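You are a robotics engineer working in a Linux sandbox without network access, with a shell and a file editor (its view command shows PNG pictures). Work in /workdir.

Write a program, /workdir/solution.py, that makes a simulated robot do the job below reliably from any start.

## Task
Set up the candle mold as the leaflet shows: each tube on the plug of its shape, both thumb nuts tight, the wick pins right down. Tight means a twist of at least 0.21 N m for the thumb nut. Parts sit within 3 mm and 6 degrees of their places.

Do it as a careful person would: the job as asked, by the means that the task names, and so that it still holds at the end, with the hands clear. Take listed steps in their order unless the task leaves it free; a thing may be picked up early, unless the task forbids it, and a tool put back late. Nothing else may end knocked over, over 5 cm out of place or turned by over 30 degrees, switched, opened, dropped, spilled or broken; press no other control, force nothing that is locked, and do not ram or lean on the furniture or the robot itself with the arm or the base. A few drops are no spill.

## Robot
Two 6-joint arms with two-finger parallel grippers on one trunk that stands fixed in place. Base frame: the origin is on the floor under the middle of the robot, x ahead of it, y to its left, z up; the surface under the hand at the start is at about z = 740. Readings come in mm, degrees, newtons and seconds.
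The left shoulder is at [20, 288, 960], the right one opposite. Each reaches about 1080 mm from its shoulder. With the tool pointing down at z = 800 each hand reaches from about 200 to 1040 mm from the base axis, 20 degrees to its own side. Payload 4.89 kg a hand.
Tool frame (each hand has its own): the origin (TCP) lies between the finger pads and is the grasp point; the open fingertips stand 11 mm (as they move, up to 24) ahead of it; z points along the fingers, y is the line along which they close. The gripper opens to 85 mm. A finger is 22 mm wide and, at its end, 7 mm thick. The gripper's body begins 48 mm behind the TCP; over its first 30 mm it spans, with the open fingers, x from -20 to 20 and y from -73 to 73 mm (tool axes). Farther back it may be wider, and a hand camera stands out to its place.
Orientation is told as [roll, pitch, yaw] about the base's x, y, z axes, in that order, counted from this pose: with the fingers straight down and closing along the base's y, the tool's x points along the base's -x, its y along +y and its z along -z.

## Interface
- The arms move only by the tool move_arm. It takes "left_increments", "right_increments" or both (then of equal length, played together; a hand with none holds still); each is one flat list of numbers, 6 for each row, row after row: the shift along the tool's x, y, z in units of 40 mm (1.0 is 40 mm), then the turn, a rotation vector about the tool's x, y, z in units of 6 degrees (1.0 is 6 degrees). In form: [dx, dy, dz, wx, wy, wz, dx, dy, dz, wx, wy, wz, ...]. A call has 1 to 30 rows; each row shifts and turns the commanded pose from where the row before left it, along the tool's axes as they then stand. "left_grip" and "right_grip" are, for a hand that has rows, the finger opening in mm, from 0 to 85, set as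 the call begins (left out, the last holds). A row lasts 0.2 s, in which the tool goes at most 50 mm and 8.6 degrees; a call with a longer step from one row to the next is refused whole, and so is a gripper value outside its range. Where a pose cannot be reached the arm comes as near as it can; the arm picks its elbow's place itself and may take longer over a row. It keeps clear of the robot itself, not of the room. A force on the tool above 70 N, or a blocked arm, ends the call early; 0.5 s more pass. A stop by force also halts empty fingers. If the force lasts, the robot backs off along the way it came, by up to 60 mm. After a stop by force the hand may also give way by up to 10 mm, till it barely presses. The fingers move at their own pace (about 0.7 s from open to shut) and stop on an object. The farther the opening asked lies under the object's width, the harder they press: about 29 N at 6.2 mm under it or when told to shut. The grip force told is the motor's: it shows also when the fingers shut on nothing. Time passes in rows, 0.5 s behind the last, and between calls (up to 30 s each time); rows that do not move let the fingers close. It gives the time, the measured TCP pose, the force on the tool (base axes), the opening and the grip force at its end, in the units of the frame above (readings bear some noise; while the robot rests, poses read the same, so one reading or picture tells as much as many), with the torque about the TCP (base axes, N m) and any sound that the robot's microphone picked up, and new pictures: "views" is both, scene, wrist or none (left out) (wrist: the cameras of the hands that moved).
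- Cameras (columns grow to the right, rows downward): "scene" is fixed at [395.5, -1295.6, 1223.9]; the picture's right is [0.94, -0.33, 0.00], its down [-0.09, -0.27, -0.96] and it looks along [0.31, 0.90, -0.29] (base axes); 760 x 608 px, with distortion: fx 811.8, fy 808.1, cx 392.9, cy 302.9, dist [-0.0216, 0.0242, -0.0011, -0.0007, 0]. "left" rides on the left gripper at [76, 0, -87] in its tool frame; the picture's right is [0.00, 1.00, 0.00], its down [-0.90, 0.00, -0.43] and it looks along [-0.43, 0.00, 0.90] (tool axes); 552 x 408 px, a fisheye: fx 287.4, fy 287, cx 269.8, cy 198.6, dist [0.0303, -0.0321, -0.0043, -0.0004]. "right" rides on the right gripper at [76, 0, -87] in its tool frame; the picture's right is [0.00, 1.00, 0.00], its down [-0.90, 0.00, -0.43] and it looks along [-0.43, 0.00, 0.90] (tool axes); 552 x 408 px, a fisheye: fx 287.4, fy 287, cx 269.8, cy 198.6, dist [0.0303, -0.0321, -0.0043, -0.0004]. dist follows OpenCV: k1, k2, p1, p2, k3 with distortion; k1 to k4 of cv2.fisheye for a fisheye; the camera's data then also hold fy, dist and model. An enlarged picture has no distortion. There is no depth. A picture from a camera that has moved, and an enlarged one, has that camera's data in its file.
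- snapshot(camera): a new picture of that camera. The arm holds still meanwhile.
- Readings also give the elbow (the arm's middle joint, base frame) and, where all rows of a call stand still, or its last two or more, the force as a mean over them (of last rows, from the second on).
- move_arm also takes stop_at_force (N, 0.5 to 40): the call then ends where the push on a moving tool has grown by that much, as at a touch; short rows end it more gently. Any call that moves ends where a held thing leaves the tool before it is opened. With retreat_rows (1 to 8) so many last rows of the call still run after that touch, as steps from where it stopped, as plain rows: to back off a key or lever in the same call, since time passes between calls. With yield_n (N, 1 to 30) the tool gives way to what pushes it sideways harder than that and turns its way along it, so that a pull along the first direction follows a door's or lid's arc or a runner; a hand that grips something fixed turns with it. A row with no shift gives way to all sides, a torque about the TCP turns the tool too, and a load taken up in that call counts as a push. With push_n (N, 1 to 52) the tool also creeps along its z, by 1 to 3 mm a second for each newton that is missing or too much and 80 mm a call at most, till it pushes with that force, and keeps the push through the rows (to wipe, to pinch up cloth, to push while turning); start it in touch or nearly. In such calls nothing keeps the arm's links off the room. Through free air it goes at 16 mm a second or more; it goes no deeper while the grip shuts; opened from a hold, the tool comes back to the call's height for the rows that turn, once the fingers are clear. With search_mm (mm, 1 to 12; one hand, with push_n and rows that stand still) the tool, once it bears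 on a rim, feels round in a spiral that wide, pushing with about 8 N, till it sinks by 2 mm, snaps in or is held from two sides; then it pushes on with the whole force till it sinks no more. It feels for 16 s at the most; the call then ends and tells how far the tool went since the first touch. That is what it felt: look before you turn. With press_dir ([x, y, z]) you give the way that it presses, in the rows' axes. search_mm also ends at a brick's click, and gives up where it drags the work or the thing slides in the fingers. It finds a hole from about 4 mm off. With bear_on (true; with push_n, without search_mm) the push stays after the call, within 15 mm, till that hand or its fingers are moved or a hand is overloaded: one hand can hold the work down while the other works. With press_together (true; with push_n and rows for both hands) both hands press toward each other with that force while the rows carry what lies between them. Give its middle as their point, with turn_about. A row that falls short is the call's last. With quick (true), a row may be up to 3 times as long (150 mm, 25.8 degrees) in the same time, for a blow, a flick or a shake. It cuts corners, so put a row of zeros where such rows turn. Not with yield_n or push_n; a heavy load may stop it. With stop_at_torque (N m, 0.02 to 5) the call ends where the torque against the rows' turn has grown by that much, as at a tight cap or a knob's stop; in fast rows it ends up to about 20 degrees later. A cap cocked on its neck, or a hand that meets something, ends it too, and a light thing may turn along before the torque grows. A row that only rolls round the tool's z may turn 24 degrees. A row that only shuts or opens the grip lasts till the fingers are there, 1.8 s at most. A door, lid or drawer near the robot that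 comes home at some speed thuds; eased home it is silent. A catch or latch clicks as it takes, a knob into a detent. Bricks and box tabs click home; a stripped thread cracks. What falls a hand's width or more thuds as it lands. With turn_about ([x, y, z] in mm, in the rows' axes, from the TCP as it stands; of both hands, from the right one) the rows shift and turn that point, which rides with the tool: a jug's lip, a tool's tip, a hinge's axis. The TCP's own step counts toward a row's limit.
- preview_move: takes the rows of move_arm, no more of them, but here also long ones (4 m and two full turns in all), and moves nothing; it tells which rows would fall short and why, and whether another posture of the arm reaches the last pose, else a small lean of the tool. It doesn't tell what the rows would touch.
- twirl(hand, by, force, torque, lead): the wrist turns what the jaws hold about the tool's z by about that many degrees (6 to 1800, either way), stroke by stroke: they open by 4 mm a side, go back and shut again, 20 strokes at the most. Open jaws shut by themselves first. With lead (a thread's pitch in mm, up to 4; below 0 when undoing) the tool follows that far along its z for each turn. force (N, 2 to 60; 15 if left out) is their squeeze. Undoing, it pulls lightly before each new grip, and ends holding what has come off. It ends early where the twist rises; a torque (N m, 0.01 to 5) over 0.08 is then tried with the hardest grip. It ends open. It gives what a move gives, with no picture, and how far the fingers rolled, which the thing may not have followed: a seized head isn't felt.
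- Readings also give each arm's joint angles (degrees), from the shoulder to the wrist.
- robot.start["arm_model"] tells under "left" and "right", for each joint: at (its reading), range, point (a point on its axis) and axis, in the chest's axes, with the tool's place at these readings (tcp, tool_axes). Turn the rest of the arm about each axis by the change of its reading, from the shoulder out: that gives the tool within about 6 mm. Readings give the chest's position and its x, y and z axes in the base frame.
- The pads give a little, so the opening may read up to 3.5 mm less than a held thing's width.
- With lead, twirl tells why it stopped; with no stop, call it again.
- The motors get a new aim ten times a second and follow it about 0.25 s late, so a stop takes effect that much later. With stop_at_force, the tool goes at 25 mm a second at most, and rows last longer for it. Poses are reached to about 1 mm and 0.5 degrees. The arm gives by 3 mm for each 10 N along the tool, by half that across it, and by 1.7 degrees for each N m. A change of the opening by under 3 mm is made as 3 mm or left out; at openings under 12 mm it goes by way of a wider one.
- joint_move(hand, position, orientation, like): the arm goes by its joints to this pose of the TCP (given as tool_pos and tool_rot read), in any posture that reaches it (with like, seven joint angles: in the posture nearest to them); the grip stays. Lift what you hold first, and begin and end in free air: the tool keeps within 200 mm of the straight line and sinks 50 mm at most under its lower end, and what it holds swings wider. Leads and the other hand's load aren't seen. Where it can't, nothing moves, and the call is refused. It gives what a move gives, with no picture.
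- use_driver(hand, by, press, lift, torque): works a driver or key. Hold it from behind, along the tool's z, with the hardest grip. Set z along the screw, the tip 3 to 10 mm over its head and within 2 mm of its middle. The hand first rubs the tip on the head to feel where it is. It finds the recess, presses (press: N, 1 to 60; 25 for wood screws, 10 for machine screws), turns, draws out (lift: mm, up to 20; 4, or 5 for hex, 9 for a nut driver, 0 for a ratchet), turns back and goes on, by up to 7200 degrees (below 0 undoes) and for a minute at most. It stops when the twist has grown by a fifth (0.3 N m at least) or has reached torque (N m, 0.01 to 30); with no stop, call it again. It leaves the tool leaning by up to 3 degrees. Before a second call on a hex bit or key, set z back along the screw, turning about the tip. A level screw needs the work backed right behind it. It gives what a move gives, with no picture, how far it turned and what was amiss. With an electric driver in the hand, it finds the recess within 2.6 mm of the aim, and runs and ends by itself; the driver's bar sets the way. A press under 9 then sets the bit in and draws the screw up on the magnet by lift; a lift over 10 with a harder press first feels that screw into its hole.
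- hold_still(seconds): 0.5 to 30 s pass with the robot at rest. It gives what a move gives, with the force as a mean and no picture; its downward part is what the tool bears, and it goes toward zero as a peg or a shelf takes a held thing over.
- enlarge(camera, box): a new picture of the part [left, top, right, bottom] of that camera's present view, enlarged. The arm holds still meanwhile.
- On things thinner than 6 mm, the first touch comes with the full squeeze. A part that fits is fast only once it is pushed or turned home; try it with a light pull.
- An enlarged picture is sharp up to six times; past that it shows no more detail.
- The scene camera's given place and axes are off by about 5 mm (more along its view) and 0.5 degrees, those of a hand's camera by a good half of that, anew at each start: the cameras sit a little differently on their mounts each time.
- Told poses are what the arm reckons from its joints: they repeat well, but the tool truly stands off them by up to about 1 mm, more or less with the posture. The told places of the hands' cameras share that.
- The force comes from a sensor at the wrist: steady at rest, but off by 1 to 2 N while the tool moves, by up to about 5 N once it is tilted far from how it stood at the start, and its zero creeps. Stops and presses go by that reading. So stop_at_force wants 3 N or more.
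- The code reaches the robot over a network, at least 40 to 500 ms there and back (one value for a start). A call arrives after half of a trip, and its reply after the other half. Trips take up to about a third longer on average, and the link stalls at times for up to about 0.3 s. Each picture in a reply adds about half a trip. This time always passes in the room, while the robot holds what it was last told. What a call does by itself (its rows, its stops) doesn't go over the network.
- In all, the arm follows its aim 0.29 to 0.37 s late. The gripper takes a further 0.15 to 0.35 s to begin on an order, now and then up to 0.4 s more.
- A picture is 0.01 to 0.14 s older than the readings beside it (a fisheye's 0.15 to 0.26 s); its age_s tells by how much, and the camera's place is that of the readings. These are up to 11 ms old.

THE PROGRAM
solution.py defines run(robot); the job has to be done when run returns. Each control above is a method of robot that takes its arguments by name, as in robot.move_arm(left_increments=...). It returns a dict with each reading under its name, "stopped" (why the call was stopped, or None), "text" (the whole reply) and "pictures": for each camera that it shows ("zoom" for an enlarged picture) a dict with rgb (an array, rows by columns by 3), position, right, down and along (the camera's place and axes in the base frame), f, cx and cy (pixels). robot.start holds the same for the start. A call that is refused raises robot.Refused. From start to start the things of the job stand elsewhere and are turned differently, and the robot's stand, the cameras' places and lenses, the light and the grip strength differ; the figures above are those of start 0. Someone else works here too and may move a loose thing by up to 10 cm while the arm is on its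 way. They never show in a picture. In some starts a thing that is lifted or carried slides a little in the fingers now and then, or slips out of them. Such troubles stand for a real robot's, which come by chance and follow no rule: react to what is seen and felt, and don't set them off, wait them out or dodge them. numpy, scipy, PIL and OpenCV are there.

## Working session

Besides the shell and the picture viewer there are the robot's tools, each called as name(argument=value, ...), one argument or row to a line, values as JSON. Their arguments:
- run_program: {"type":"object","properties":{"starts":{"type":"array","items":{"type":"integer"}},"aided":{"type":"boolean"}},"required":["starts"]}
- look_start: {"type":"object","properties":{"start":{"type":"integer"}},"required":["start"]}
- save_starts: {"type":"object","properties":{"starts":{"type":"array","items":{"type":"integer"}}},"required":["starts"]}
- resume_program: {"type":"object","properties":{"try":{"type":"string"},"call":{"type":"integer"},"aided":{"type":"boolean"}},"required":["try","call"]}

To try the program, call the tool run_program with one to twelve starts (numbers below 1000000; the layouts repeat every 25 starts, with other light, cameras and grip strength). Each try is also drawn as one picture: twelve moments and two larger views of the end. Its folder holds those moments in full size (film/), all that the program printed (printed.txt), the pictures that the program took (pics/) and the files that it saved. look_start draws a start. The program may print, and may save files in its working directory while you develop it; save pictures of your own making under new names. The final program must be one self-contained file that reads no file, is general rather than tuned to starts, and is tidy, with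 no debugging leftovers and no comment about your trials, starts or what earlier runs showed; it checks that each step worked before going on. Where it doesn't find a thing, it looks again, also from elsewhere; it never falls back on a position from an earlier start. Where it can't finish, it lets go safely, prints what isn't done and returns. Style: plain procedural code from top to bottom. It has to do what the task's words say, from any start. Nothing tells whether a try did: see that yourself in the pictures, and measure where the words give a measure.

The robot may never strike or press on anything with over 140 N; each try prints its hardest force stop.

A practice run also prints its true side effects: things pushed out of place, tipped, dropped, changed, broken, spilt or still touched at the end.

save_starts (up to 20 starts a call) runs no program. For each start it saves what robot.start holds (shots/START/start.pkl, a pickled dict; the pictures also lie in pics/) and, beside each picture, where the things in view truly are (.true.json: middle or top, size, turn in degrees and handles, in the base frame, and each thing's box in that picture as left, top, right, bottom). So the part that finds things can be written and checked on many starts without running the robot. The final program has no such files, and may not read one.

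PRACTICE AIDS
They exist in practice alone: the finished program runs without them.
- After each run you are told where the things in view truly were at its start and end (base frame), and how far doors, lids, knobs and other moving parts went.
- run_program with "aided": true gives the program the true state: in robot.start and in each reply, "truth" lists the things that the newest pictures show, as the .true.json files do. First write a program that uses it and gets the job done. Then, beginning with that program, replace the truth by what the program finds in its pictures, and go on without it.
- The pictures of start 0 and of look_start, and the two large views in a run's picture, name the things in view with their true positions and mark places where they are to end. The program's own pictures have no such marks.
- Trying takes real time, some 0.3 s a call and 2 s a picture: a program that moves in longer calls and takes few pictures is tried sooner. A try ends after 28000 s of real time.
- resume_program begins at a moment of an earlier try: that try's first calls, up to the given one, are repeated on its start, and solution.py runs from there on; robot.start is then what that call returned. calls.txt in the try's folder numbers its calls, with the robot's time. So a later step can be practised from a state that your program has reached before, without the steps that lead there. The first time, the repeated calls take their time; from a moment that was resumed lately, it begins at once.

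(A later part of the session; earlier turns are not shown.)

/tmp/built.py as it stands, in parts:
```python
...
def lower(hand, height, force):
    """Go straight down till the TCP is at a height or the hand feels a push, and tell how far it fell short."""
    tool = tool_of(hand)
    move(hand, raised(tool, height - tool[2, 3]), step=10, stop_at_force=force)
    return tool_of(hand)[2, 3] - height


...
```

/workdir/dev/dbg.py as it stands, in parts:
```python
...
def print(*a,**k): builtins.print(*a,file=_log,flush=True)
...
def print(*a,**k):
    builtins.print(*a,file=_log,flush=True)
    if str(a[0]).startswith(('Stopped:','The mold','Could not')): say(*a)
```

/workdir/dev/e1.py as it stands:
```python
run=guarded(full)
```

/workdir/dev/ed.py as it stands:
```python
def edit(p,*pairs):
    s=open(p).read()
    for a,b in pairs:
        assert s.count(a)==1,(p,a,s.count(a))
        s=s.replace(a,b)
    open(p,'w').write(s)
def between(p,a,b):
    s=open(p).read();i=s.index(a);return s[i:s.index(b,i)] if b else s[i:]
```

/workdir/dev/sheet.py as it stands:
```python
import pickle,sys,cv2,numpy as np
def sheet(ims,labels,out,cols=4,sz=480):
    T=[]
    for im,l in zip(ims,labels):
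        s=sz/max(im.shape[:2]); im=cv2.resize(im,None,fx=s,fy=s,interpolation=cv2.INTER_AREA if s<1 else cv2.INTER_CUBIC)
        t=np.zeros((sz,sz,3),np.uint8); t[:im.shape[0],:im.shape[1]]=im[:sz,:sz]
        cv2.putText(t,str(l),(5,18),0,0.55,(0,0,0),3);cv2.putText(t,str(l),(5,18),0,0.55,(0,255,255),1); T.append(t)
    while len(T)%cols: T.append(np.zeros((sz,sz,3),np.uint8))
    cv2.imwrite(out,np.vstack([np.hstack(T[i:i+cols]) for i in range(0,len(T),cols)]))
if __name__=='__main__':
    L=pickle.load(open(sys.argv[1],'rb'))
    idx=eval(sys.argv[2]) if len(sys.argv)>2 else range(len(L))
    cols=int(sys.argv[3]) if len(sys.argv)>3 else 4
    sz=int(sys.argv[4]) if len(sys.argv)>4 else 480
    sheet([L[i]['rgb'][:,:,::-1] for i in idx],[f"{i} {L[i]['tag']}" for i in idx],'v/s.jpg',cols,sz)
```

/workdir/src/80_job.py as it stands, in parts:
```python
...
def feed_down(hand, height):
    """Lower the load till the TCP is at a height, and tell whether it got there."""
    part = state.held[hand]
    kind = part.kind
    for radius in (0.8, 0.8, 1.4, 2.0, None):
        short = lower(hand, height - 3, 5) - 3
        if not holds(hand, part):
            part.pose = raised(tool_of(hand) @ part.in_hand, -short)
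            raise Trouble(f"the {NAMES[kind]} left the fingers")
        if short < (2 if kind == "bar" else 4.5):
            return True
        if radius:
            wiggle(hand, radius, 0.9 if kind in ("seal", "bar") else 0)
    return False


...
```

```bash
cd /workdir && python3 - <<'E'
import glob,re
from collections import defaultdict
D=defaultdict(list)
for f in sorted(glob.glob('runs/02[2-9]*/log.txt')+glob.glob('runs/03*/log.txt')+glob.glob('runs/022*/printed.txt')):
    k=None;w=0
    for l in open(f):
        m=re.search(r'fit#\d+ (whole pin|\w+) ',l)
        if m and m[1] not in('base',): k2=m[1]
        if 'in hand' in l: k=k2
        if 'hover' in l: w=0
        if 'push_n' in l: w+=1
        if ' touch ' in l:
            v=[float(x) for x in l.split('[')[1].split(']')[0].split()]
            D[k].append(f'{v[2]:.1f}'+'*'*w)
for k in D: print(k,' '.join(D[k]))
E
```

```text
seal 16.0 18.1 15.7 15.6 19.4 16.1 16.6 19.1 15.0 15.1 15.7 15.1 15.0 44.7**** 16.1* 15.2 15.3* 15.1 20.0**** 19.4*
round 23.9 24.7 24.3 24.2 24.0 23.8 22.0 24.1 24.2 23.7 23.7 24.1 23.9 23.2 24.4 24.1 23.9
hex 24.4 24.6 21.3 24.0 24.6 24.6 24.4 24.5 23.8 24.1 24.8 24.1 24.7 24.7 24.6 24.2 23.8
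square 24.6 24.3 27.2 23.6 24.6 24.3 27.1 24.4 23.9 23.1 27.4 24.5 24.4 24.0 24.2
bar 107.2 100.2 100.6 99.6 102.5 99.0 102.8 99.6 99.8 102.5 99.1 99.2 99.0 99.7 99.6** 99.6* 99.8 99.9 99.5* 99.7* 99.8 99.9* 99.8 99.5* 99.8** 99.7 99.8 98.6 99.1* 98.9* 99.1 99.3*
nut 118.4 118.7 119.4 118.4 118.7 118.5 118.2 118.7 119.1 118.7 118.4 118.2 118.0 115.3 114.7 115.1 118.3 118.6 118.6 118.8 117.8 118.6 118.2 118.8 118.2* 117.8 118.1 114.7 118.6 119.0* 115.0 118.0 119.2* 118.7
whole pin 17.6 18.7 17.3 18.1 18.1 17.2 18.3 18.0 18.4 18.2 18.2 17.0 18.0 18.4 17.3 17.8 17.7 16.7 17.9 17.9 17.6 17.9 18.1 17.0 18.1 17.5 17.9 17.5 18.0 18.0 18.6 19.9*** 22.5** 17.9 18.1 18.0 22.0*** 22.3 18.2 17.8
```

```bash
cd /workdir && for f in runs/030_start5*/log.txt runs/02[7-9]*/log.txt; do awk -v f=$f '/whole pin/{p=1} /fit#[0-9]+ (nut|seal|round|hex|square) /{p=0} p&&/in hand/{a=$0} p&&/fit#[0-9]+ bar/{b=$0} p&&/hover/{s=b"\n"a"\n"$0;n=0;next} s{s=s"\n"$0; if(/push_n/)n++} /touch/&&s{if(n)print f"\n"s; s=""}' $f; done | sed "s/'press_dir'.*\]}/}/; s/stopped in.*//" | cut -c1-150
```

```text
runs/030_start52/log.txt
    fit#1549 bar pics[129] share 0.94 [673.71 -66.29 838.91   0.    -0.01 158.44] d [ 0.16  0.33 -0.09  0.   -0.01 -0.26]
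  in hand [  67.19    2.38  102.24 -136.67    0.8    90.83] gap 14.8 26.8
  hover [ 70.07   0.37 118.73  -0.1    0.31 120.03]
    t1465 move_arm right {'stop_at_force': 5} [718.4, -94.5, 886.1] F [0.1, 0.9, 0.9] M [-0.08, -0.01, -0.01] gap 14.8 26.5 
    t1471 move_arm right {'push_n': 4, } [718.5, -94.4, 885.6] F [1.1, 0.2, 3.7] M [-0.17, -0.05, -0.09] gap 14.8 26.4 
    t1472 move_arm right {'stop_at_force': 5} [718.7, -94.5, 885.3] F [1.1, 1.7, 0.4] M [-0.15, -0.06, -0.08] gap 14.8 26.8 
    t1478 move_arm right {'push_n': 4, } [718.7, -94.7, 885.1] F [4.1, 1.4, 2.8] M [-0.07, -0.09, 0.0] gap 14.8 27.4 
    t1480 move_arm right {'stop_at_force': 5} [719.2, -94.5, 884.6] F [1.2, 1.8, 0.0] M [-0.13, -0.22, -0.07] gap 14.4 26.9 
    t1486 move_arm right {'push_n': 4, } [719.2, -94.5, 882.1] F [3.3, 2.5, 0.9] M [-0.13, -0.14, -0.1] gap 14.4 26.9 
    t1487 move_arm right {'stop_at_force': 5} [719.4, -94.4, 880.2] F [3.1, 1.7, -1.1] M [-0.17, -0.17, -0.11] gap 14.4 27.2 
  touch True [ 72.14   1.38  19.94  -0.4    0.16 119.97]
runs/030_start55/log.txt
    fit#2422 bar pics[133] share 0.90 [ 653.16 -174.28  838.98    0.     -0.01 -177.46] d [-0.64  0.5  -0.02  0.   -0.01 -0.23]
  in hand [   0.75   -0.61  123.07  179.88   -1.55 -164.95] gap 14.8 40.9
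  hover [-70.06   0.63 118.78  -0.09  -0.1  -15.09]
    t1487 move_arm right {'stop_at_force': 5} [581.3, -175.4, 886.6] F [1.2, -0.2, 1.7] M [-0.1, -0.05, -0.03] gap 14.8 41.0 
    t1493 move_arm right {'push_n': 4, } [581.3, -175.5, 886.2] F [2.4, -1.4, 5.6] M [-0.09, 0.0, -0.02] gap 14.8 40.4 
    t1494 move_arm right {'stop_at_force': 5} [581.4, -175.7, 885.9] F [1.5, 0.4, 1.2] M [-0.11, -0.01, -0.03] gap 14.8 41.0 
    t1500 move_arm right {'push_n': 4, } [581.3, -175.7, 885.6] F [2.6, -0.8, 3.1] M [-0.13, 0.0, -0.03] gap 14.8 40.4 
    t1500 move_arm right {'stop_at_force': 5} [581.4, -175.5, 885.5] F [2.8, -0.7, 1.3] M [-0.16, -0.09, -0.03] gap 14.8 40.4 
  touch True [-68.63   0.06  22.49  -0.23  -0.35 -15.2 ]
```

```bash
cd /workdir && python3 - <<'E'
import sys;sys.path.insert(0,'dev')
from ed import *
edit('src/80_job.py',('''    kind = part.kind
    for radius in (0.8, 0.8, 1.4, 2.0, None):
        short = lower(hand, height - 3, 5) - 3
''','''    kind, short = part.kind, np.inf
    for radius in (0.8, 0.8, 1.4, 2.0, None):
        # A pin's point may need a firmer push to slide into the hole in the rubber.
        short = lower(hand, height - 3, 12 if kind == "pin" and short < 8 else 5) - 3
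'''),('if short < (2 if kind == "bar" else 4.5):','if short < (2 if kind in ("bar", "pin") else 4.5):'))
E
python3 dev/build.py dev/dbg.py dev/e1.py; rm -f runs/02[0-5]*/log.pkl; df -h . | tail -1
```

```text
/dev/vda        252G  3.6G   78G   5% /
```

run_program(
  starts=[56,57,58,59,60,61,62,63,64,65,66,67],
)

```text
start 56: the program ran to its end; ended at 892 s after 430 calls; force stops 0; side effects: none; picture: runs/034_start56/film.png
truly, at the start (base frame, mm): mold base middle [690.0, -97.0, 805.0], turned 26.0 degrees; mold seal middle [875.0, -375.0, 762.0], turned -9.0 degrees; round mold tube middle [736.0, 209.0, 777.0], turned 16.0 degrees; hexagonal mold tube middle [704.0, 124.0, 777.0], turned 72.0 degrees; square mold tube middle [876.0, 246.0, 777.0], turned -48.0 degrees; clamp bar middle [737.0, -549.0, 746.0], turned 32.0 degrees; wick pin middle [905.0, -82.0, 802.0], turned -97.0 degrees; wick pin middle [897.0, -132.0, 802.0], turned -97.0 degrees; wick pin middle [893.0, -181.0, 802.0], turned -97.0 degrees; thumb nut middle [613.0, -267.0, 748.0], turned -148.0 degrees; thumb nut middle [912.0, -275.0, 748.0], turned 57.0 degrees
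truly, at the end (base frame, mm): mold base middle [690.0, -98.0, 805.0], turned 26.0 degrees; mold seal middle [690.0, -98.0, 764.0], turned 26.0 degrees; round mold tube middle [627.0, -129.0, 801.0], turned -18.0 degrees; hexagonal mold tube middle [690.0, -98.0, 801.0], turned 86.0 degrees; square mold tube middle [753.0, -67.0, 801.0], turned -64.0 degrees; clamp bar middle [690.0, -98.0, 845.0], turned 26.0 degrees; wick pin middle [628.0, -128.0, 814.0], turned -100.0 degrees; wick pin middle [753.0, -67.0, 814.0], turned -95.0 degrees; wick pin middle [691.0, -97.0, 814.0], turned -87.0 degrees; thumb nut middle [802.0, -43.0, 859.0], turned 137.0 degrees; thumb nut middle [577.0, -153.0, 859.0], turned 76.0 degrees
t836 wick pin does not sit in its place | The mold is set up.

start 57: the program ran to its end; ended at 1668 s after 730 calls; force stops 0; side effects: none; picture: runs/034_start57/film.png
truly, at the start (base frame, mm): mold base middle [766.0, -48.0, 805.0], turned -103.0 degrees; mold seal middle [906.0, -397.0, 762.0], turned 6.0 degrees; round mold tube middle [900.0, 217.0, 777.0], turned 104.0 degrees; hexagonal mold tube middle [803.0, 156.0, 777.0], turned 87.0 degrees; square mold tube middle [952.0, 77.0, 777.0], turned 122.0 degrees; clamp bar middle [878.0, -597.0, 746.0], turned 131.0 degrees; wick pin middle [905.0, -206.0, 802.0], turned -74.0 degrees; wick pin middle [916.0, -256.0, 802.0], turned -74.0 degrees; wick pin middle [931.0, -302.0, 802.0], turned -74.0 degrees; thumb nut middle [666.0, -278.0, 748.0], turned -67.0 degrees; thumb nut middle [783.0, -316.0, 748.0], turned 96.0 degrees; parts rest middle [909.0, -428.0, 747.0], turned 6.0 degrees; pin block middle [918.0, -255.0, 758.0], turned -74.0 degrees
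truly, at the end (base frame, mm): mold base middle [766.0, -48.0, 805.0], turned -103.0 degrees; mold seal middle [766.0, -48.0, 764.0], turned 77.0 degrees; round mold tube middle [749.0, -116.0, 801.0], turned 49.0 degrees; hexagonal mold tube middle [766.0, -48.0, 801.0], turned 17.0 degrees; square mold tube middle [781.0, 21.0, 801.0], turned 77.0 degrees; clamp bar middle [766.0, -49.0, 845.0], turned -103.0 degrees; wick pin middle [765.0, -48.0, 814.0], turned -58.0 degrees; wick pin middle [782.0, 19.0, 814.0], turned 119.0 degrees; wick pin middle [750.0, -117.0, 814.0], turned -58.0 degrees; thumb nut middle [738.0, -170.0, 859.0], turned -64.0 degrees; thumb nut middle [794.0, 74.0, 859.0], turned 34.0 degrees
t355 clamp bar did not go down | t399 clamp bar did not go down | t450 clamp bar did not go down | t543 clamp bar did not go down | t586 clamp bar did not go down | t633 clamp bar did not go down | t725 clamp bar did not go down | t773 clamp bar did not go down | t815 clamp bar did not go down | t1325 wick pin did not go down | t1374 wick pin did not go down | t1418 wick pin did not go down | t1437 wick pin is not where it was seen | lay pin | The mold is set up.

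start 58: the program ran to its end; ended at 824 s after 238 calls; force stops 0; side effects: none; picture: runs/034_start58/film.png
truly, at the start (base frame, mm): mold base middle [715.0, -53.0, 805.0], turned 8.0 degrees; mold seal middle [709.0, -360.0, 762.0], turned -1.0 degrees; round mold tube middle [872.0, 293.0, 777.0], turned -107.0 degrees; hexagonal mold tube middle [676.0, 146.0, 777.0], turned -155.0 degrees; square mold tube middle [878.0, 89.0, 777.0], turned 22.0 degrees; clamp bar middle [999.0, -481.0, 746.0], turned -69.0 degrees; wick pin middle [957.0, -118.0, 802.0], turned -107.0 degrees; wick pin middle [940.0, -166.0, 802.0], turned -107.0 degrees; wick pin middle [927.0, -213.0, 802.0], turned -107.0 degrees; thumb nut middle [622.0, -311.0, 748.0], turned -87.0 degrees; thumb nut middle [783.0, -163.0, 748.0], turned 126.0 degrees; parts rest middle [724.0, -425.0, 747.0], turned 3.0 degrees
truly, at the end (base frame, mm): mold base middle [715.0, -53.0, 805.0], turned 8.0 degrees; mold seal middle [716.0, -53.0, 838.0], turned 8.0 degrees; round mold tube middle [872.0, 293.0, 777.0], turned -107.0 degrees; hexagonal mold tube middle [676.0, 146.0, 777.0], turned -155.0 degrees; square mold tube middle [878.0, 89.0, 777.0], turned 22.0 degrees; clamp bar middle [999.0, -481.0, 746.0], turned -69.0 degrees; wick pin middle [957.0, -118.0, 802.0], turned -107.0 degrees; wick pin middle [940.0, -166.0, 802.0], turned -107.0 degrees; wick pin middle [927.0, -213.0, 802.0], turned -107.0 degrees; thumb nut middle [622.0, -311.0, 748.0], turned -87.0 degrees; thumb nut middle [783.0, -163.0, 748.0], turned 126.0 degrees
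t158 seal left fingers | t198 a seal is not to be seen | t259 a seal is not to be seen | t319 a seal is not to be seen | t379 a seal is not to be seen | t438 a seal is not to be seen | t498 a seal is not to be seen | t556 a seal is not to be seen | t616 a seal is not to be seen | t676 a seal is not to be seen | t737 a seal is not to be seen | t795 a seal is not to be seen | Stopped: a seal is not to be seen. Not in place: seal, round tube, hexagonal tube, square tube, clamp bar, thumb nut, thumb nut, wick pin, wick pin, wick pin. The thumb nuts are not tight.

start 59: the program ran to its end; ended at 793 s after 432 calls; force stops 0; side effects: none; picture: runs/034_start59/film.png
truly, at the start (base frame, mm): mold base middle [696.0, -105.0, 805.0], turned -16.0 degrees; mold seal middle [991.0, -417.0, 748.0], turned 91.0 degrees; round mold tube middle [827.0, 287.0, 777.0], turned -155.0 degrees; hexagonal mold tube middle [909.0, 50.0, 777.0], turned -95.0 degrees; square mold tube middle [914.0, 158.0, 777.0], turned -63.0 degrees; clamp bar middle [625.0, -383.0, 746.0], turned -107.0 degrees; wick pin middle [920.0, -178.0, 802.0], turned -92.0 degrees; wick pin middle [917.0, -229.0, 802.0], turned -92.0 degrees; wick pin middle [917.0, -278.0, 802.0], turned -92.0 degrees; thumb nut middle [744.0, -295.0, 748.0], turned 29.0 degrees; thumb nut middle [856.0, -251.0, 748.0], turned 16.0 degrees
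truly, at the end (base frame, mm): mold base middle [696.0, -105.0, 805.0], turned -16.0 degrees; mold seal middle [695.0, -105.0, 764.0], turned 164.0 degrees; round mold tube middle [763.0, -124.0, 801.0], turned 174.0 degrees; hexagonal mold tube middle [696.0, -105.0, 801.0], turned -76.0 degrees; square mold tube middle [628.0, -86.0, 801.0], turned -106.0 degrees; clamp bar middle [696.0, -105.0, 845.0], turned 164.0 degrees; wick pin middle [696.0, -105.0, 814.0], turned -78.0 degrees; wick pin middle [764.0, -124.0, 814.0], turned -78.0 degrees; wick pin middle [628.0, -86.0, 814.0], turned -78.0 degrees; thumb nut middle [575.0, -72.0, 859.0], turned 85.0 degrees; thumb nut middle [816.0, -139.0, 859.0], turned -53.0 degrees
The mold is set up.

start 60: the program ran to its end; ended at 927 s after 445 calls; force stops 0; side effects: none; picture: runs/034_start60/film.png
truly, at the start (base frame, mm): mold base middle [758.0, -62.0, 805.0], turned -79.0 degrees; mold seal middle [803.0, -377.0, 762.0], turned 177.0 degrees; round mold tube middle [775.0, 290.0, 777.0], turned -72.0 degrees; hexagonal mold tube middle [744.0, 164.0, 777.0], turned -25.0 degrees; square mold tube middle [870.0, 139.0, 777.0], turned 100.0 degrees; clamp bar middle [906.0, -541.0, 755.0], turned -23.0 degrees; wick pin middle [932.0, -155.0, 802.0], turned -107.0 degrees; wick pin middle [915.0, -204.0, 802.0], turned -107.0 degrees; wick pin middle [903.0, -251.0, 802.0], turned -107.0 degrees; thumb nut middle [721.0, -273.0, 748.0], turned -108.0 degrees; thumb nut middle [777.0, -288.0, 748.0], turned -166.0 degrees; parts rest middle [774.0, -417.0, 747.0], turned -18.0 degrees; pin block middle [917.0, -204.0, 758.0], turned -107.0 degrees
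truly, at the end (base frame, mm): mold base middle [758.0, -62.0, 805.0], turned -79.0 degrees; mold seal middle [758.0, -62.0, 764.0], turned -79.0 degrees; round mold tube middle [745.0, 7.0, 801.0], turned -105.0 degrees; hexagonal mold tube middle [757.0, -62.0, 801.0], turned -79.0 degrees; square mold tube middle [772.0, -131.0, 801.0], turned 11.0 degrees; clamp bar middle [758.0, -62.0, 845.0], turned 101.0 degrees; wick pin middle [759.0, -61.0, 814.0], turned -111.0 degrees; wick pin middle [770.0, -130.0, 814.0], turned -96.0 degrees; wick pin middle [744.0, 7.0, 814.0], turned -81.0 degrees; thumb nut middle [734.0, 61.0, 859.0], turned -17.0 degrees; thumb nut middle [782.0, -185.0, 859.0], turned 75.0 degrees
t403 fingers did not close on thumb nut | t413 thumb nut is not where it was seen | The mold is set up.

start 61: the program ran to its end; ended at 950 s after 465 calls; force stops 0; side effects: none; picture: runs/034_start61/film.png
truly, at the start (base frame, mm): mold base middle [674.0, -89.0, 805.0], turned 20.0 degrees; mold seal middle [894.0, -363.0, 762.0], turned 5.0 degrees; round mold tube middle [911.0, 262.0, 777.0], turned 100.0 degrees; hexagonal mold tube middle [876.0, 101.0, 777.0], turned -162.0 degrees; square mold tube middle [838.0, 191.0, 777.0], turned -84.0 degrees; clamp bar middle [876.0, -551.0, 746.0], turned -160.0 degrees; wick pin middle [888.0, -113.0, 802.0], turned -91.0 degrees; wick pin middle [885.0, -164.0, 802.0], turned -91.0 degrees; wick pin middle [886.0, -213.0, 802.0], turned -91.0 degrees; thumb nut middle [753.0, -276.0, 748.0], turned -121.0 degrees; thumb nut middle [863.0, -280.0, 748.0], turned 108.0 degrees; pin block middle [887.0, -165.0, 758.0], turned -91.0 degrees
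truly, at the end (base frame, mm): mold base middle [674.0, -90.0, 805.0], turned 20.0 degrees; mold seal middle [674.0, -89.0, 764.0], turned 20.0 degrees; round mold tube middle [609.0, -114.0, 801.0], turned 129.0 degrees; hexagonal mold tube middle [675.0, -89.0, 801.0], turned -160.0 degrees; square mold tube middle [740.0, -65.0, 801.0], turned -70.0 degrees; clamp bar middle [675.0, -89.0, 845.0], turned -160.0 degrees; wick pin middle [609.0, -113.0, 814.0], turned -86.0 degrees; wick pin middle [674.0, -89.0, 814.0], turned -85.0 degrees; wick pin middle [740.0, -65.0, 814.0], turned -70.0 degrees; thumb nut middle [791.0, -46.0, 859.0], turned -170.0 degrees; thumb nut middle [557.0, -133.0, 859.0], turned -157.0 degrees
t163 held thing left tool; commanded pose | lay round | t422 held thing left tool; commanded pose | The mold is set up.

start 62: the program ran to its end; ended at 918 s after 435 calls; force stops 0; side effects: none; picture: runs/034_start62/film.png
truly, at the start (base frame, mm): mold base middle [668.0, -108.0, 805.0], turned -145.0 degrees; mold seal middle [924.0, -373.0, 762.0], turned 7.0 degrees; round mold tube middle [833.0, 258.0, 777.0], turned -163.0 degrees; hexagonal mold tube middle [728.0, 137.0, 777.0], turned -64.0 degrees; square mold tube middle [861.0, 27.0, 777.0], turned 89.0 degrees; clamp bar middle [814.0, -556.0, 746.0], turned 172.0 degrees; wick pin middle [914.0, -91.0, 802.0], turned -81.0 degrees; wick pin middle [920.0, -142.0, 802.0], turned -81.0 degrees; wick pin middle [930.0, -190.0, 802.0], turned -81.0 degrees; thumb nut middle [727.0, -279.0, 748.0], turned 25.0 degrees; thumb nut middle [880.0, -264.0, 748.0], turned -73.0 degrees; parts rest middle [865.0, -402.0, 747.0], turned 1.0 degrees
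truly, at the end (base frame, mm): mold base middle [668.0, -108.0, 805.0], turned -145.0 degrees; mold seal middle [668.0, -108.0, 764.0], turned 35.0 degrees; round mold tube middle [611.0, -147.0, 801.0], turned -174.0 degrees; hexagonal mold tube middle [669.0, -108.0, 801.0], turned -85.0 degrees; square mold tube middle [726.0, -68.0, 801.0], turned 125.0 degrees; clamp bar middle [669.0, -107.0, 845.0], turned -145.0 degrees; wick pin middle [668.0, -108.0, 814.0], turned -77.0 degrees; wick pin middle [726.0, -68.0, 814.0], turned -76.0 degrees; wick pin middle [610.0, -148.0, 814.0], turned -59.0 degrees; thumb nut middle [565.0, -179.0, 859.0], turned 30.0 degrees; thumb nut middle [771.0, -36.0, 859.0], turned -159.0 degrees
t417 fingers did not close on thumb nut | t426 thumb nut is not where it was seen | The mold is set up.

start 63: the program ran to its end; ended at 841 s after 412 calls; force stops 0; side effects: none; picture: runs/034_start63/film.png
truly, at the start (base frame, mm): mold base middle [684.0, -67.0, 805.0], turned 149.0 degrees; mold seal middle [860.0, -371.0, 762.0], turned -171.0 degrees; round mold tube middle [738.0, 217.0, 777.0], turned 179.0 degrees; hexagonal mold tube middle [850.0, 124.0, 777.0], turned 0.0 degrees; square mold tube middle [896.0, 230.0, 777.0], turned -78.0 degrees; clamp bar middle [810.0, -520.0, 746.0], turned 2.0 degrees; wick pin middle [969.0, -174.0, 802.0], turned -113.0 degrees; wick pin middle [946.0, -220.0, 802.0], turned -113.0 degrees; wick pin middle [929.0, -265.0, 802.0], turned -113.0 degrees; thumb nut middle [653.0, -246.0, 748.0], turned 32.0 degrees; thumb nut middle [784.0, -266.0, 748.0], turned -179.0 degrees; parts rest middle [874.0, -400.0, 747.0], turned 1.0 degrees;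 pin block middle [948.0, -221.0, 758.0], turned -113.0 degrees
truly, at the end (base frame, mm): mold base middle [684.0, -67.0, 805.0], turned 149.0 degrees; mold seal middle [684.0, -67.0, 764.0], turned 149.0 degrees; round mold tube middle [745.0, -103.0, 801.0], turned 149.0 degrees; hexagonal mold tube middle [685.0, -67.0, 801.0], turned -32.0 degrees; square mold tube middle [624.0, -31.0, 801.0], turned -121.0 degrees; clamp bar middle [684.0, -66.0, 845.0], turned -31.0 degrees; wick pin middle [743.0, -103.0, 814.0], turned -118.0 degrees; wick pin middle [685.0, -67.0, 814.0], turned -98.0 degrees; wick pin middle [624.0, -30.0, 814.0], turned -98.0 degrees; thumb nut middle [577.0, -2.0, 859.0], turned 86.0 degrees; thumb nut middle [791.0, -131.0, 859.0], turned 100.0 degrees
t193 hexagonal tube is not where it was s | The mold is set up.

start 64: the program ran to its end; ended at 1945 s after 693 calls; force stops 0; side effects: none; picture: runs/034_start64/film.png
truly, at the start (base frame, mm): mold base middle [681.0, 103.0, 805.0], turned 90.0 degrees; mold seal middle [702.0, -156.0, 748.0], turned -167.0 degrees; round mold tube middle [901.0, 249.0, 777.0], turned -131.0 degrees; hexagonal mold tube middle [814.0, 152.0, 777.0], turned 65.0 degrees; square mold tube middle [948.0, 135.0, 777.0], turned -165.0 degrees; clamp bar middle [782.0, -386.0, 760.0], turned 167.0 degrees; wick pin middle [913.0, -124.0, 802.0], turned -87.0 degrees; wick pin middle [913.0, -175.0, 802.0], turned -87.0 degrees; wick pin middle [918.0, -224.0, 802.0], turned -87.0 degrees; thumb nut middle [769.0, -249.0, 748.0], turned -91.0 degrees; thumb nut middle [833.0, -246.0, 748.0], turned -97.0 degrees; parts rest middle [813.0, -371.0, 747.0], turned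 18.0 degrees; pin block middle [915.0, -175.0, 758.0], turned -87.0 degrees
truly, at the end (base frame, mm): mold base middle [681.0, 103.0, 805.0], turned 90.0 degrees; mold seal middle [680.0, 103.0, 764.0], turned -90.0 degrees; round mold tube middle [681.0, 173.0, 801.0], turned -176.0 degrees; hexagonal mold tube middle [680.0, 103.0, 801.0], turned -30.0 degrees; square mold tube middle [680.0, 33.0, 801.0], turned 90.0 degrees; clamp bar middle [680.0, 102.0, 845.0], turned -90.0 degrees; wick pin middle [680.0, 173.0, 814.0], turned -105.0 degrees; wick pin middle [680.0, 102.0, 814.0], turned -56.0 degrees; wick pin middle [717.0, 165.0, 805.0], turned 86.0 degrees; thumb nut middle [681.0, 228.0, 859.0], turned -60.0 degrees; thumb nut middle [680.0, -22.0, 859.0], turned 178.0 degrees
t456 fingers did not close on thumb nut | t468 thumb nut is not where it was seen | t1012 wick pin did not go down | t1048 wick pin does not sit in its place | t1254 wick pin is not where it was seen | t1329 wick pin is not where it was seen | t1407 wick pin is not where it was seen | t1494 force on tool changed by as much as  | t1518 force on tool changed by as much as  | t1538 force on tool changed by as much as  | t1558 wick pin is not where it was seen | t1640 wick pin is not where it was seen | t1710 wick pin is not where it was seen | t1779 wick pin is not where it was seen | t1860 wick pin is not where it was seen | t1932 wick pin is not where it was seen | Stopped: the wick pin is not where it was seen. Not in place: wick pin. The thumb nuts are tight.

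start 65: the program ran to its end; ended at 1240 s after 558 calls; force stops 0; side effects: none; picture: runs/034_start65/film.png
truly, at the start (base frame, mm): mold base middle [799.0, -15.0, 805.0], turned -6.0 degrees; mold seal middle [924.0, -380.0, 762.0], turned -6.0 degrees; round mold tube middle [805.0, 235.0, 777.0], turned -95.0 degrees; hexagonal mold tube middle [724.0, 149.0, 777.0], turned -71.0 degrees; square mold tube middle [884.0, 127.0, 777.0], turned -166.0 degrees; clamp bar middle [812.0, -493.0, 746.0], turned 14.0 degrees; wick pin middle [931.0, -160.0, 802.0], turned -109.0 degrees; wick pin middle [913.0, -208.0, 802.0], turned -109.0 degrees; wick pin middle [899.0, -254.0, 802.0], turned -109.0 degrees; thumb nut middle [706.0, -196.0, 748.0], turned 143.0 degrees; thumb nut middle [785.0, -168.0, 748.0], turned 6.0 degrees
truly, at the end (base frame, mm): mold base middle [799.0, -16.0, 805.0], turned -6.0 degrees; mold seal middle [800.0, -16.0, 764.0], turned -6.0 degrees; round mold tube middle [729.0, -9.0, 801.0], turned -116.0 degrees; hexagonal mold tube middle [800.0, -16.0, 801.0], turned -66.0 degrees; square mold tube middle [869.0, -24.0, 801.0], turned 174.0 degrees; clamp bar middle [799.0, -17.0, 845.0], turned -6.0 degrees; wick pin middle [730.0, -9.0, 814.0], turned -100.0 degrees; wick pin middle [869.0, -24.0, 815.0], turned -84.0 degrees; wick pin middle [799.0, -17.0, 814.0], turned -84.0 degrees; thumb nut middle [675.0, -3.0, 859.0], turned 44.0 degrees; thumb nut middle [923.0, -29.0, 860.0], turned -128.0 degrees
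t226 hexagonal tube is not where it was s | t400 fingers did not close on clamp bar | The mold is set up.

start 66: the program ran to its end; ended at 1123 s after 527 calls; force stops 0; side effects: none; picture: runs/034_start66/film.png
truly, at the start (base frame, mm): mold base middle [696.0, -73.0, 805.0], turned 179.0 degrees; mold seal middle [738.0, -226.0, 748.0], turned 167.0 degrees; round mold tube middle [922.0, 230.0, 777.0], turned 20.0 degrees; hexagonal mold tube middle [801.0, 135.0, 777.0], turned 151.0 degrees; square mold tube middle [937.0, 123.0, 777.0], turned -169.0 degrees; clamp bar middle [858.0, -537.0, 760.0], turned 13.0 degrees; wick pin middle [927.0, -215.0, 802.0], turned -75.0 degrees; wick pin middle [938.0, -265.0, 802.0], turned -75.0 degrees; wick pin middle [953.0, -311.0, 802.0], turned -75.0 degrees; thumb nut middle [716.0, -319.0, 748.0], turned 100.0 degrees; thumb nut middle [814.0, -325.0, 748.0], turned 101.0 degrees
truly, at the end (base frame, mm): mold base middle [696.0, -73.0, 805.0], turned 179.0 degrees; mold seal middle [696.0, -74.0, 764.0], turned 179.0 degrees; round mold tube middle [766.0, -75.0, 801.0], turned -10.0 degrees; hexagonal mold tube middle [696.0, -73.0, 801.0], turned 179.0 degrees; square mold tube middle [626.0, -72.0, 801.0], turned 179.0 degrees; clamp bar middle [697.0, -73.0, 845.0], turned -1.0 degrees; wick pin middle [767.0, -74.0, 814.0], turned 43.0 degrees; wick pin middle [697.0, -73.0, 814.0], turned -61.0 degrees; wick pin middle [626.0, -71.0, 814.0], turned -61.0 degrees; thumb nut middle [571.0, -71.0, 859.0], turned 166.0 degrees; thumb nut middle [821.0, -76.0, 859.0], turned 19.0 degrees
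t803 wick pin did not go down | t854 wick pin did not go down | t901 wick pin did not go down | t919 wick pin is not where it was seen | lay pin | The mold is set up.

start 67: the program ran to its end; ended at 900 s after 483 calls; force stops 0; side effects: none; picture: runs/034_start67/film.png
truly, at the start (base frame, mm): mold base middle [686.0, -100.0, 805.0], turned -64.0 degrees; mold seal middle [854.0, -398.0, 762.0], turned 5.0 degrees; round mold tube middle [851.0, 268.0, 777.0], turned -88.0 degrees; hexagonal mold tube middle [911.0, 119.0, 777.0], turned -65.0 degrees; square mold tube middle [873.0, 7.0, 777.0], turned -13.0 degrees; clamp bar middle [839.0, -526.0, 754.0], turned -150.0 degrees; wick pin middle [940.0, -155.0, 802.0], turned -91.0 degrees; wick pin middle [937.0, -206.0, 802.0], turned -91.0 degrees; wick pin middle [937.0, -255.0, 802.0], turned -91.0 degrees; thumb nut middle [742.0, -306.0, 748.0], turned 114.0 degrees; thumb nut middle [821.0, -295.0, 748.0], turned -127.0 degrees; parts rest middle [857.0, -430.0, 747.0], turned 5.0 degrees
truly, at the end (base frame, mm): mold base middle [686.0, -100.0, 805.0], turned -64.0 degrees; mold seal middle [687.0, -100.0, 764.0], turned -64.0 degrees; round mold tube middle [656.0, -37.0, 801.0], turned -122.0 degrees; hexagonal mold tube middle [687.0, -100.0, 801.0], turned -123.0 degrees; square mold tube middle [718.0, -162.0, 801.0], turned -64.0 degrees; clamp bar middle [687.0, -100.0, 845.0], turned 116.0 degrees; wick pin middle [718.0, -162.0, 814.0], turned -109.0 degrees; wick pin middle [687.0, -100.0, 814.0], turned -76.0 degrees; wick pin middle [655.0, -38.0, 814.0], turned -94.0 degrees; thumb nut middle [631.0, 12.0, 859.0], turned 152.0 degrees; thumb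 nut middle [742.0, -212.0, 859.0], turned -170.0 degrees
t115 seal is not in fingers as it should  | t806 wick pin does not sit in its place | The mold is set up.
```

```bash
cd /workdir && cat > dev/lg.sh <<'E'
#!/bin/bash
# lg.sh RUN FROM-regex N-lines [skip]
awk -v p="$2" -v n=$3 -v b=${4:-0} '{L[NR]=$0} !s&&$0~p{s=NR} END{for(i=s-b;i<s-b+n;i++)print L[i]}' runs/$1/log.txt | sed "s/, 'press_dir'.*\]}/}/; s/stopped in row \([0-9]*\) (.* hand): /S\1 /; s/the force on the tool changed.*//; s/move_arm //; s/stop_at_force/saf/; s/  */ /g; s/\[ /[/g" | cut -c1-165
E
chmod +x dev/lg.sh; dev/lg.sh 034_start57 'mark.* bar' 44
```

```text
== mark 117 bar t=282 real=246
bar grip 3.2 right 24.0 [859.74 -574.65 766.27 -179.91 0.33 130.94]
 fit#210 bar pics[36] share 0.58 [858.98 -575.44 739.66 0.09 -0.05 130.98] d [0.06 1.05 -0.24 -0. -0.37 0.04]
 t304 right {'right_grip': 0.0} [859.2, -575.1, 766.2] F [-0.8, 0.1, 0.2] M [-0.07, -0.15, -0.03] gap 24.0 31.5 
 fit#215 bar pics[37] share 0.66 [858.75 -575.59 899.23 0.13 -0.22 130.95] d [0.01 0.11 -0.29 0.13 -0.02 0.15]
 in hand [0.01 -0.11 26.67 -179.87 0.02 -0.15] gap 24.0 31.3
 fit#227 base pics[38] share 0.99 [766.04 -48.24 740.01 -0.03 -0.05 77.15] d [1.26 0.89 0.01 -0.03 -0.05 -0.13]
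 fit#230 bar pics[39] share 0.53 [765.94 -47.96 879.1 -0.32 -0.24 -102.79] d [0.1 -0.31 0.27 -0.36 -0.22 -0.04]
 in hand [0.11 0.2 26.4 179.78 0.24 -0.11] gap 24.0 32.1
 hover [0.3 0.02 139. -0.05 0.01 -179.94]
 t325 right {'saf': 5} [767.1, -48.5, 879.2] F [-0.4, -0.3, 0.4] M [0.15, -0.04, 0.04] gap 24.0 31.7 S5 
 t331 right {'push_n': 4} [766.5, -49.0, 879.0] F [1.0, -0.6, 2.8] M [0.04, -0.02, -0.04] gap 24.0 32.0 
 t332 right {'saf': 5} [765.7, -49.1, 878.9] F [-0.1, -1.0, 2.5] M [-0.09, 0.14, -0.12] gap 24.0 31.8 S2 
 t338 right {'push_n': 4} [766.9, -49.1, 878.9] F [0.6, -1.4, 2.8] M [0.28, -0.09, -0.1] gap 24.0 32.1 
 t339 right {'saf': 5} [766.7, -49.0, 878.9] F [0.1, -0.5, 1.7] M [0.12, -0.04, -0.02] gap 24.0 31.6 S2 
 t345 right {'push_n': 4} [767.0, -48.9, 879.0] F [1.0, -1.1, 2.6] M [0.11, -0.03, -0.08] gap 24.0 31.8 
 t346 right {'saf': 5} [766.5, -48.7, 879.0] F [0.0, -0.1, 0.5] M [0.14, -0.02, -0.01] gap 24.0 32.1 S2 
 t352 right {'push_n': 4} [766.5, -48.8, 878.9] F [0.7, -1.2, 3.1] M [-0.22, 0.06, 0.01] gap 24.0 32.5 
 t353 right {'saf': 5} [766.3, -48.6, 878.9] F [-0.2, -1.0, 1.5] M [0.14, 0.0, -0.06] gap 24.0 31.8 S2 
 touch False [-0.03 -0.37 112.5 0.15 0.31 179.66]
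 TROUBLE t355 n143 the clamp bar did not go down
== mark 145 bar t=358 real=317
 fit#241 base pics[40] share 0.99 [766.19 -48.36 740.01 -0.03 -0.04 77.17] d [-0.08 -0.18 0.01 -0.03 -0.04 0.02]
 fit#248 bar pics[41] share 0.51 [767.16 -45.9 878.22 0.09 6.25 -102.99] d [-2.98 -0.15 -0.58 -0.18 6.3 -0.02]
 in hand [-2.86 0.35 26.99 179.59 -6.05 -0.06] gap 24.0 31.4
 hover [-0.15 0.06 139.15 -0.14 0.11 179.83]
 t369 right {'saf': 5} [766.8, -48.4, 878.5] F [-0.5, 0.3, 0.7] M [-0.1, 0.01, 0.0] gap 24.0 31.6 S5 
 t375 right {'push_n': 4} [766.9, -48.8, 878.4] F [0.5, -0.9, 1.5] M [0.31, -0.13, -0.1] gap 24.0 32.4 
 t376 right {'saf': 5} [766.3, -48.7, 878.3] F [0.2, 0.2, -0.2] M [-0.04, -0.01, -0.01] gap 24.0 32.1 S2 
 t382 right {'push_n': 4} [767.2, -48.9, 878.3] F [0.7, -1.1, 2.8] M [-0.09, -0.03, -0.02] gap 24.0 31.6 
 t383 right {'saf': 5} [766.7, -48.8, 878.3] F [-0.2, -0.1, 0.4] M [0.22, -0.09, -0.01] gap 24.0 32.2 S2 
 t389 right {'push_n': 4} [767.9, -49.3, 878.2] F [0.5, -1.3, 4.4] M [-0.02, 0.01, -0.13] gap 24.0 31.7 
 t390 right {'saf': 5} [767.4, -49.0, 878.2] F [0.5, -1.4, 0.9] M [-0.05, -0.01, 0.01] gap 24.0 31.9 S2 
 t396 right {'push_n': 4} [767.9, -49.2, 878.2] F [1.1, -1.6, 2.7] M [-0.04, -0.01, -0.03] gap 24.0 32.1 
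 t397 right {'saf': 5} [767.4, -48.8, 878.2] F [0.1, -1.0, 1.4] M [0.23, -0.07, -0.05] gap 24.0 31.5 S2 
 touch False [0.09 -1.16 111.05 -0.05 0.31 179.74]
 TROUBLE t399 n162 the clamp bar did not go down
== mark 164 bar t=401 real=380
 fit#255 base pics[42] share 0.99 [766.05 -48.04 740.02 -0.03 -0.06 77.17] d [0.28 0.21 0.02 -0.03 -0.06 0. ]
 fit#262 bar pics[43] share 0.49 [766.44 -45.82 878.91 0.2 5.69 -102.53] d [-2.9 -0.06 -0.04 -0.08 5.83 0.01]
 in hand [-5.75 0.41 26.72 179.51 -11.89 -0.03] gap 24.0 32.3
 hover [-0.12 0.24 139.14 -0.24 0.13 179.82]
 t420 right {'saf': 5} [766.6, -48.2, 877.5] F [-0.4, -0.1, 0.3] M [0.21, -0.03, 0.06] gap 24.0 31.5 S5 
 t426 right {'push_n': 4} [766.9, -48.7, 877.3] F [1.1, -0.3, 1.6] M [0.15, -0.04, -0.07] gap 24.0 31.7 
```

```bash
cd /workdir && dev/lg.sh 034_start57 'pin did not go' 36 19; echo ------; dev/lg.sh 034_start66 'pin did not go' 22 19
```

```text
 fit#551 pin pics[98] share 0.59 [750.72 -116.53 758.16 0.34 0.14 17.08] d [0.33 -0.31 0.28 0.34 0.14 0. ]
== mark 573 pin t=1257 real=1287
pin grip 2.5 right 15.0 [915.11 -255.81 865.9 -179.71 1.59 -180. ]
 fit#554 pin pics[99] share 0.80 [918.16 -255.55 745.72 0.28 -1.55 0. ] d [-0.28 0.87 -0.01 0.57 0.04 0. ]
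 t1266 right {'right_grip': 0.0} [915.2, -255.9, 866.0] F [-1.1, -1.6, -0.6] M [0.21, -0.19, 0.0] gap 14.5 31.3 
 fit#575 whole pin pics[100] share 0.70 [919.32 -256.07 892.04 0.08 0.07 -0.1 ] d [1.81 0.14 -7.24 0.08 1.47 0. ]
 in hand [-1.81 0.14 127.44 -179.92 -1.47 180. ] gap 14.5 31.4
 fit#580 bar pics[101] share 0.83 [766.21 -48.37 839. -0. -0. -102.89] d [0.21 0.29 -0. -0. -0. 0.03]
 fit#582 whole pin pics[102] share 0.85 [793.75 -39.78 859.06 -0.02 -0.34 17.21] d [0.35 0.11 0. -0. -0.2 0.01]
 in hand [-2.16 0.25 127.45 -179.92 -1.26 179.99] gap 14.5 31.5
 hover [-0.11 0.17 119.32 -0.22 0.16 -59.9 ]
 t1293 right {'saf': 5} [762.8, -49.6, 890.4] F [2.1, 0.7, -1.5] M [0.22, -0.29, 0.01] gap 14.5 31.9 S11 
 t1299 right {'push_n': 4} [762.9, -49.5, 889.2] F [3.8, -1.0, 2.7] M [0.24, -0.2, 0.0] gap 14.5 31.4 
 t1300 right {'saf': 12} [763.0, -49.5, 889.1] F [2.7, 0.4, -0.3] M [0.24, -0.31, 0.0] gap 14.5 32.3 S1 
 t1306 right {'push_n': 4} [763.0, -49.5, 888.9] F [3.8, -1.1, 2.7] M [0.27, -0.18, 0.01] gap 14.5 31.6 
 t1307 right {'saf': 12} [763.0, -49.5, 888.8] F [2.7, 0.3, -0.1] M [0.19, -0.16, 0.0] gap 14.5 31.9 S1 
 t1313 right {'push_n': 4} [763.1, -49.5, 888.5] F [3.5, -0.8, 2.8] M [0.22, -0.23, 0.0] gap 14.5 31.7 
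 t1320 right {'push_n': 4} [763.1, -49.5, 888.2] F [5.6, 0.6, 2.7] M [0.23, -0.22, 0.0] gap 14.5 31.4 
 touch False [1.25 -1.54 20.75 0.18 -0.14 -59.9 ]
 TROUBLE t1325 n599 the wick pin did not go down
== mark 601 pin t=1328 real=1367
 fit#583 bar pics[103] share 0.84 [766.25 -48.21 838.99 -0. -0. -102.92] d [-0.17 0.01 -0.01 -0. -0. -0.03]
 fit#585 whole pin pics[104] share 0.86 [799.11 -38.52 858.71 -0.4 -3.27 17.25] d [6. 0.01 0.01 -0.18 -2.93 0.04]
 in hand [-8.16 0.27 127.56 179.91 1.67 179.96] gap 14.5 32.0
 hover [-0.65 -0.21 118.74 0.01 0.23 -60.14]
 t1344 right {'saf': 5} [763.0, -49.3, 970.6] F [-1.2, -1.4, 0.8] M [0.16, -0.13, -0.01] gap 14.5 31.6 S3 
 t1350 right {'push_n': 4} [763.2, -49.4, 970.5] F [-1.0, -2.1, 3.3] M [0.15, -0.2, -0.03] gap 14.5 31.7 
 t1352 right {'saf': 5} [763.3, -49.6, 970.5] F [-0.8, -1.5, 0.3] M [0.24, -0.18, -0.03] gap 14.5 31.9 S2 
 t1357 right {'push_n': 4} [763.1, -49.7, 970.5] F [-1.2, -1.4, 5.3] M [0.18, -0.09, -0.03] gap 14.5 32.3 
 t1359 right {'saf': 5} [763.1, -49.7, 970.5] F [-0.5, -0.8, 0.8] M [0.17, -0.16, -0.02] gap 14.5 32.0 S2 
 t1364 right {'push_n': 4} [763.0, -49.6, 970.4] F [-0.2, -1.5, 3.3] M [0.15, -0.21, -0.01] gap 14.5 31.7 
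 t1366 right {'saf': 5} [763.4, -49.5, 970.4] F [-0.8, -1.0, 0.7] M [0.18, -0.17, 0.01] gap 14.5 32.1 S2 
 t1372 right {'push_n': 4} [763.5, -50.1, 970.4] F [-0.1, -1.2, 5.5] M [0.13, -0.26, -0.01] gap 14.5 32.0 
 t1373 right {'saf': 5} [763.3, -49.5, 970.4] F [-0.8, -1.2, 0.3] M [0.19, -0.22, -0.01] gap 14.5 31.4 S2 
 touch False [0.57 -0.76 102.65 0.01 0.13 -60.14]
 TROUBLE t1374 n622 the wick pin did not go down
------
== mark 382 pin t=737 real=795
pin grip 4.7 right 15.0 [925.13 -213.69 866.88 -179.29 7.42 -179.9 ]
 fit#422 pin pics[80] share 0.71 [926.8 -216.46 745.67 -1.77 0.51 -0. ] d [0.46 -1.27 0. -1.06 -0.07 0. ]
 t747 right {'right_grip': 0.0} [925.4, -212.1, 866.9] F [-0.1, 0.1, 1.2] M [0.02, 0.01, 0.02] gap 14.3 24.0 
 fit#442 whole pin pics[81] share 0.74 [927.7 -216.98 895.68 -2.27 1.52 -0.31] d [0.96 -1.07 -3.39 -0.38 1.13 -0.1 ]
 in hand [14. -1.07 123.86 179.6 -9.13 -179.89] gap 14.3 23.9
 fit#449 bar pics[82] share 0.87 [697.22 -73.35 838.99 -0. 0. -1.25] d [-0.18 -0.16 -0.01 -0. 0. 0. ]
 fit#451 whole pin pics[83] share 0.89 [792.42 -61.79 859.33 -0.05 0.07 29.02] d [-0.27 -0.23 0.04 0.03 0.13 -0.03]
 in hand [14.25 -1.3 123.78 179.63 -9.27 -179.87] gap 14.3 24.1
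 hover [69.83 -0.26 119.15 -0.05 -0.03 29.77]
 t771 right {'saf': 5} [762.6, -76.8, 890.1] F [0.3, 0.4, 2.5] M [0.04, -0.04, 0.01] gap 14.3 23.8 S11 
 t777 right {'push_n': 4} [762.8, -76.8, 889.9] F [0.3, 0.3, 3.5] M [0.01, 0.07, 0.01] gap 14.3 23.7 
 t778 right {'saf': 12} [762.9, -76.5, 888.7] F [-0.2, 0.3, 1.2] M [-0.04, 0.01, -0.02] gap 14.3 23.7 S2 
 t784 right {'push_n': 4} [762.8, -76.6, 886.4] F [2.6, 2.3, 3.2] M [-0.05, 0.03, 0.0] gap 14.3 24.0 
 t786 right {'saf': 12} [762.9, -76.5, 886.1] F [1.1, 1.2, 1.9] M [-0.07, 0.0, -0.01] gap 14.3 23.4 S1 
 t791 right {'push_n': 4} [763.1, -76.5, 885.9] F [4.3, 2.0, 3.2] M [-0.05, -0.02, -0.01] gap 14.3 23.7 
 t793 right {'saf': 12} [763.3, -76.3, 885.6] F [1.6, 0.7, 1.8] M [-0.01, 0.0, 0.0] gap 14.3 23.5 S1 
 t798 right {'push_n': 4} [763.1, -76.7, 885.1] F [4.5, 2.1, 3.6] M [-0.08, -0.05, -0.01] gap 14.3 24.2 
 touch False [72.28 0.73 20.39 -0.25 -0.43 29.74]
 TROUBLE t803 n407 the wick pin did not go down
== mark 409 pin t=806 real=884
 fit#452 bar pics[84] share 0.89 [697.89 -73.19 839.1 -0. -0. -1.41] d [0.66 0.17 0.1 -0. -0. -0.16]
```

```bash
cd /workdir && cat dev/draw.py; python3 dev/draw.py 034_start57 "[210,215,230,575,582,585]"
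```

```text
import sys;sys.path.insert(0,'/workdir/dev')
from data import *
from sheet import sheet
load(globals())
def overlay(view,kind,pose,screens=(),size=520,crop=True):
    im=np.clip(view.image,0,255).astype(np.uint8)[:,:,::-1]
    e=find_edges(view,kind,pose,.6,screens)
    if e is None: return im
    u=project(view,e.points);lo=np.maximum(u.min(0)-12,0).astype(int);hi=(u.max(0)+12).astype(int)
    if not crop: lo=np.array([0,0]);hi=np.array(im.shape[1::-1])
    im=im[lo[1]:hi[1],lo[0]:hi[0]];k=size/max(im.shape[:2]);im=cv2.resize(im,None,fx=k,fy=k,interpolation=cv2.INTER_CUBIC)
    j=np.arange(len(u)),(e.clarity/(1+(e.offset/(.1+.5*e.grain[:,None]))**2)**2).argmax(1)
    for p,o,g,c in zip((u-lo+.5)*k,e.offset[j],e.grain,e.clarity[j]):
        cv2.circle(im,(int(p[0]),int(p[1])),1,(0,255,0) if c>0 and abs(o)<.1+.5*g else (255,255,0) if c>0 and abs(o)<.3+1.5*g else (0,0,255),-1)
    return im
if __name__=='__main__':
    L=log(sys.argv[1]);ims=[];lab=[]
    for n in eval(sys.argv[2]):
        F=L['fits'][n]
        for i in F['views']:
            p,tool,gap,mount=getpic(L,i);v=make_view(p,tool,gap,F['mount']@mount)
            ims.append(overlay(v,F['kind'],F['pose'],F['screens'],crop=False));lab.append(f"f{n} p{i} {F['kind']} {F['share']:.2f}")
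    sheet(ims,lab,'/workdir/v/s.jpg',min(3,len(ims)),520)
```

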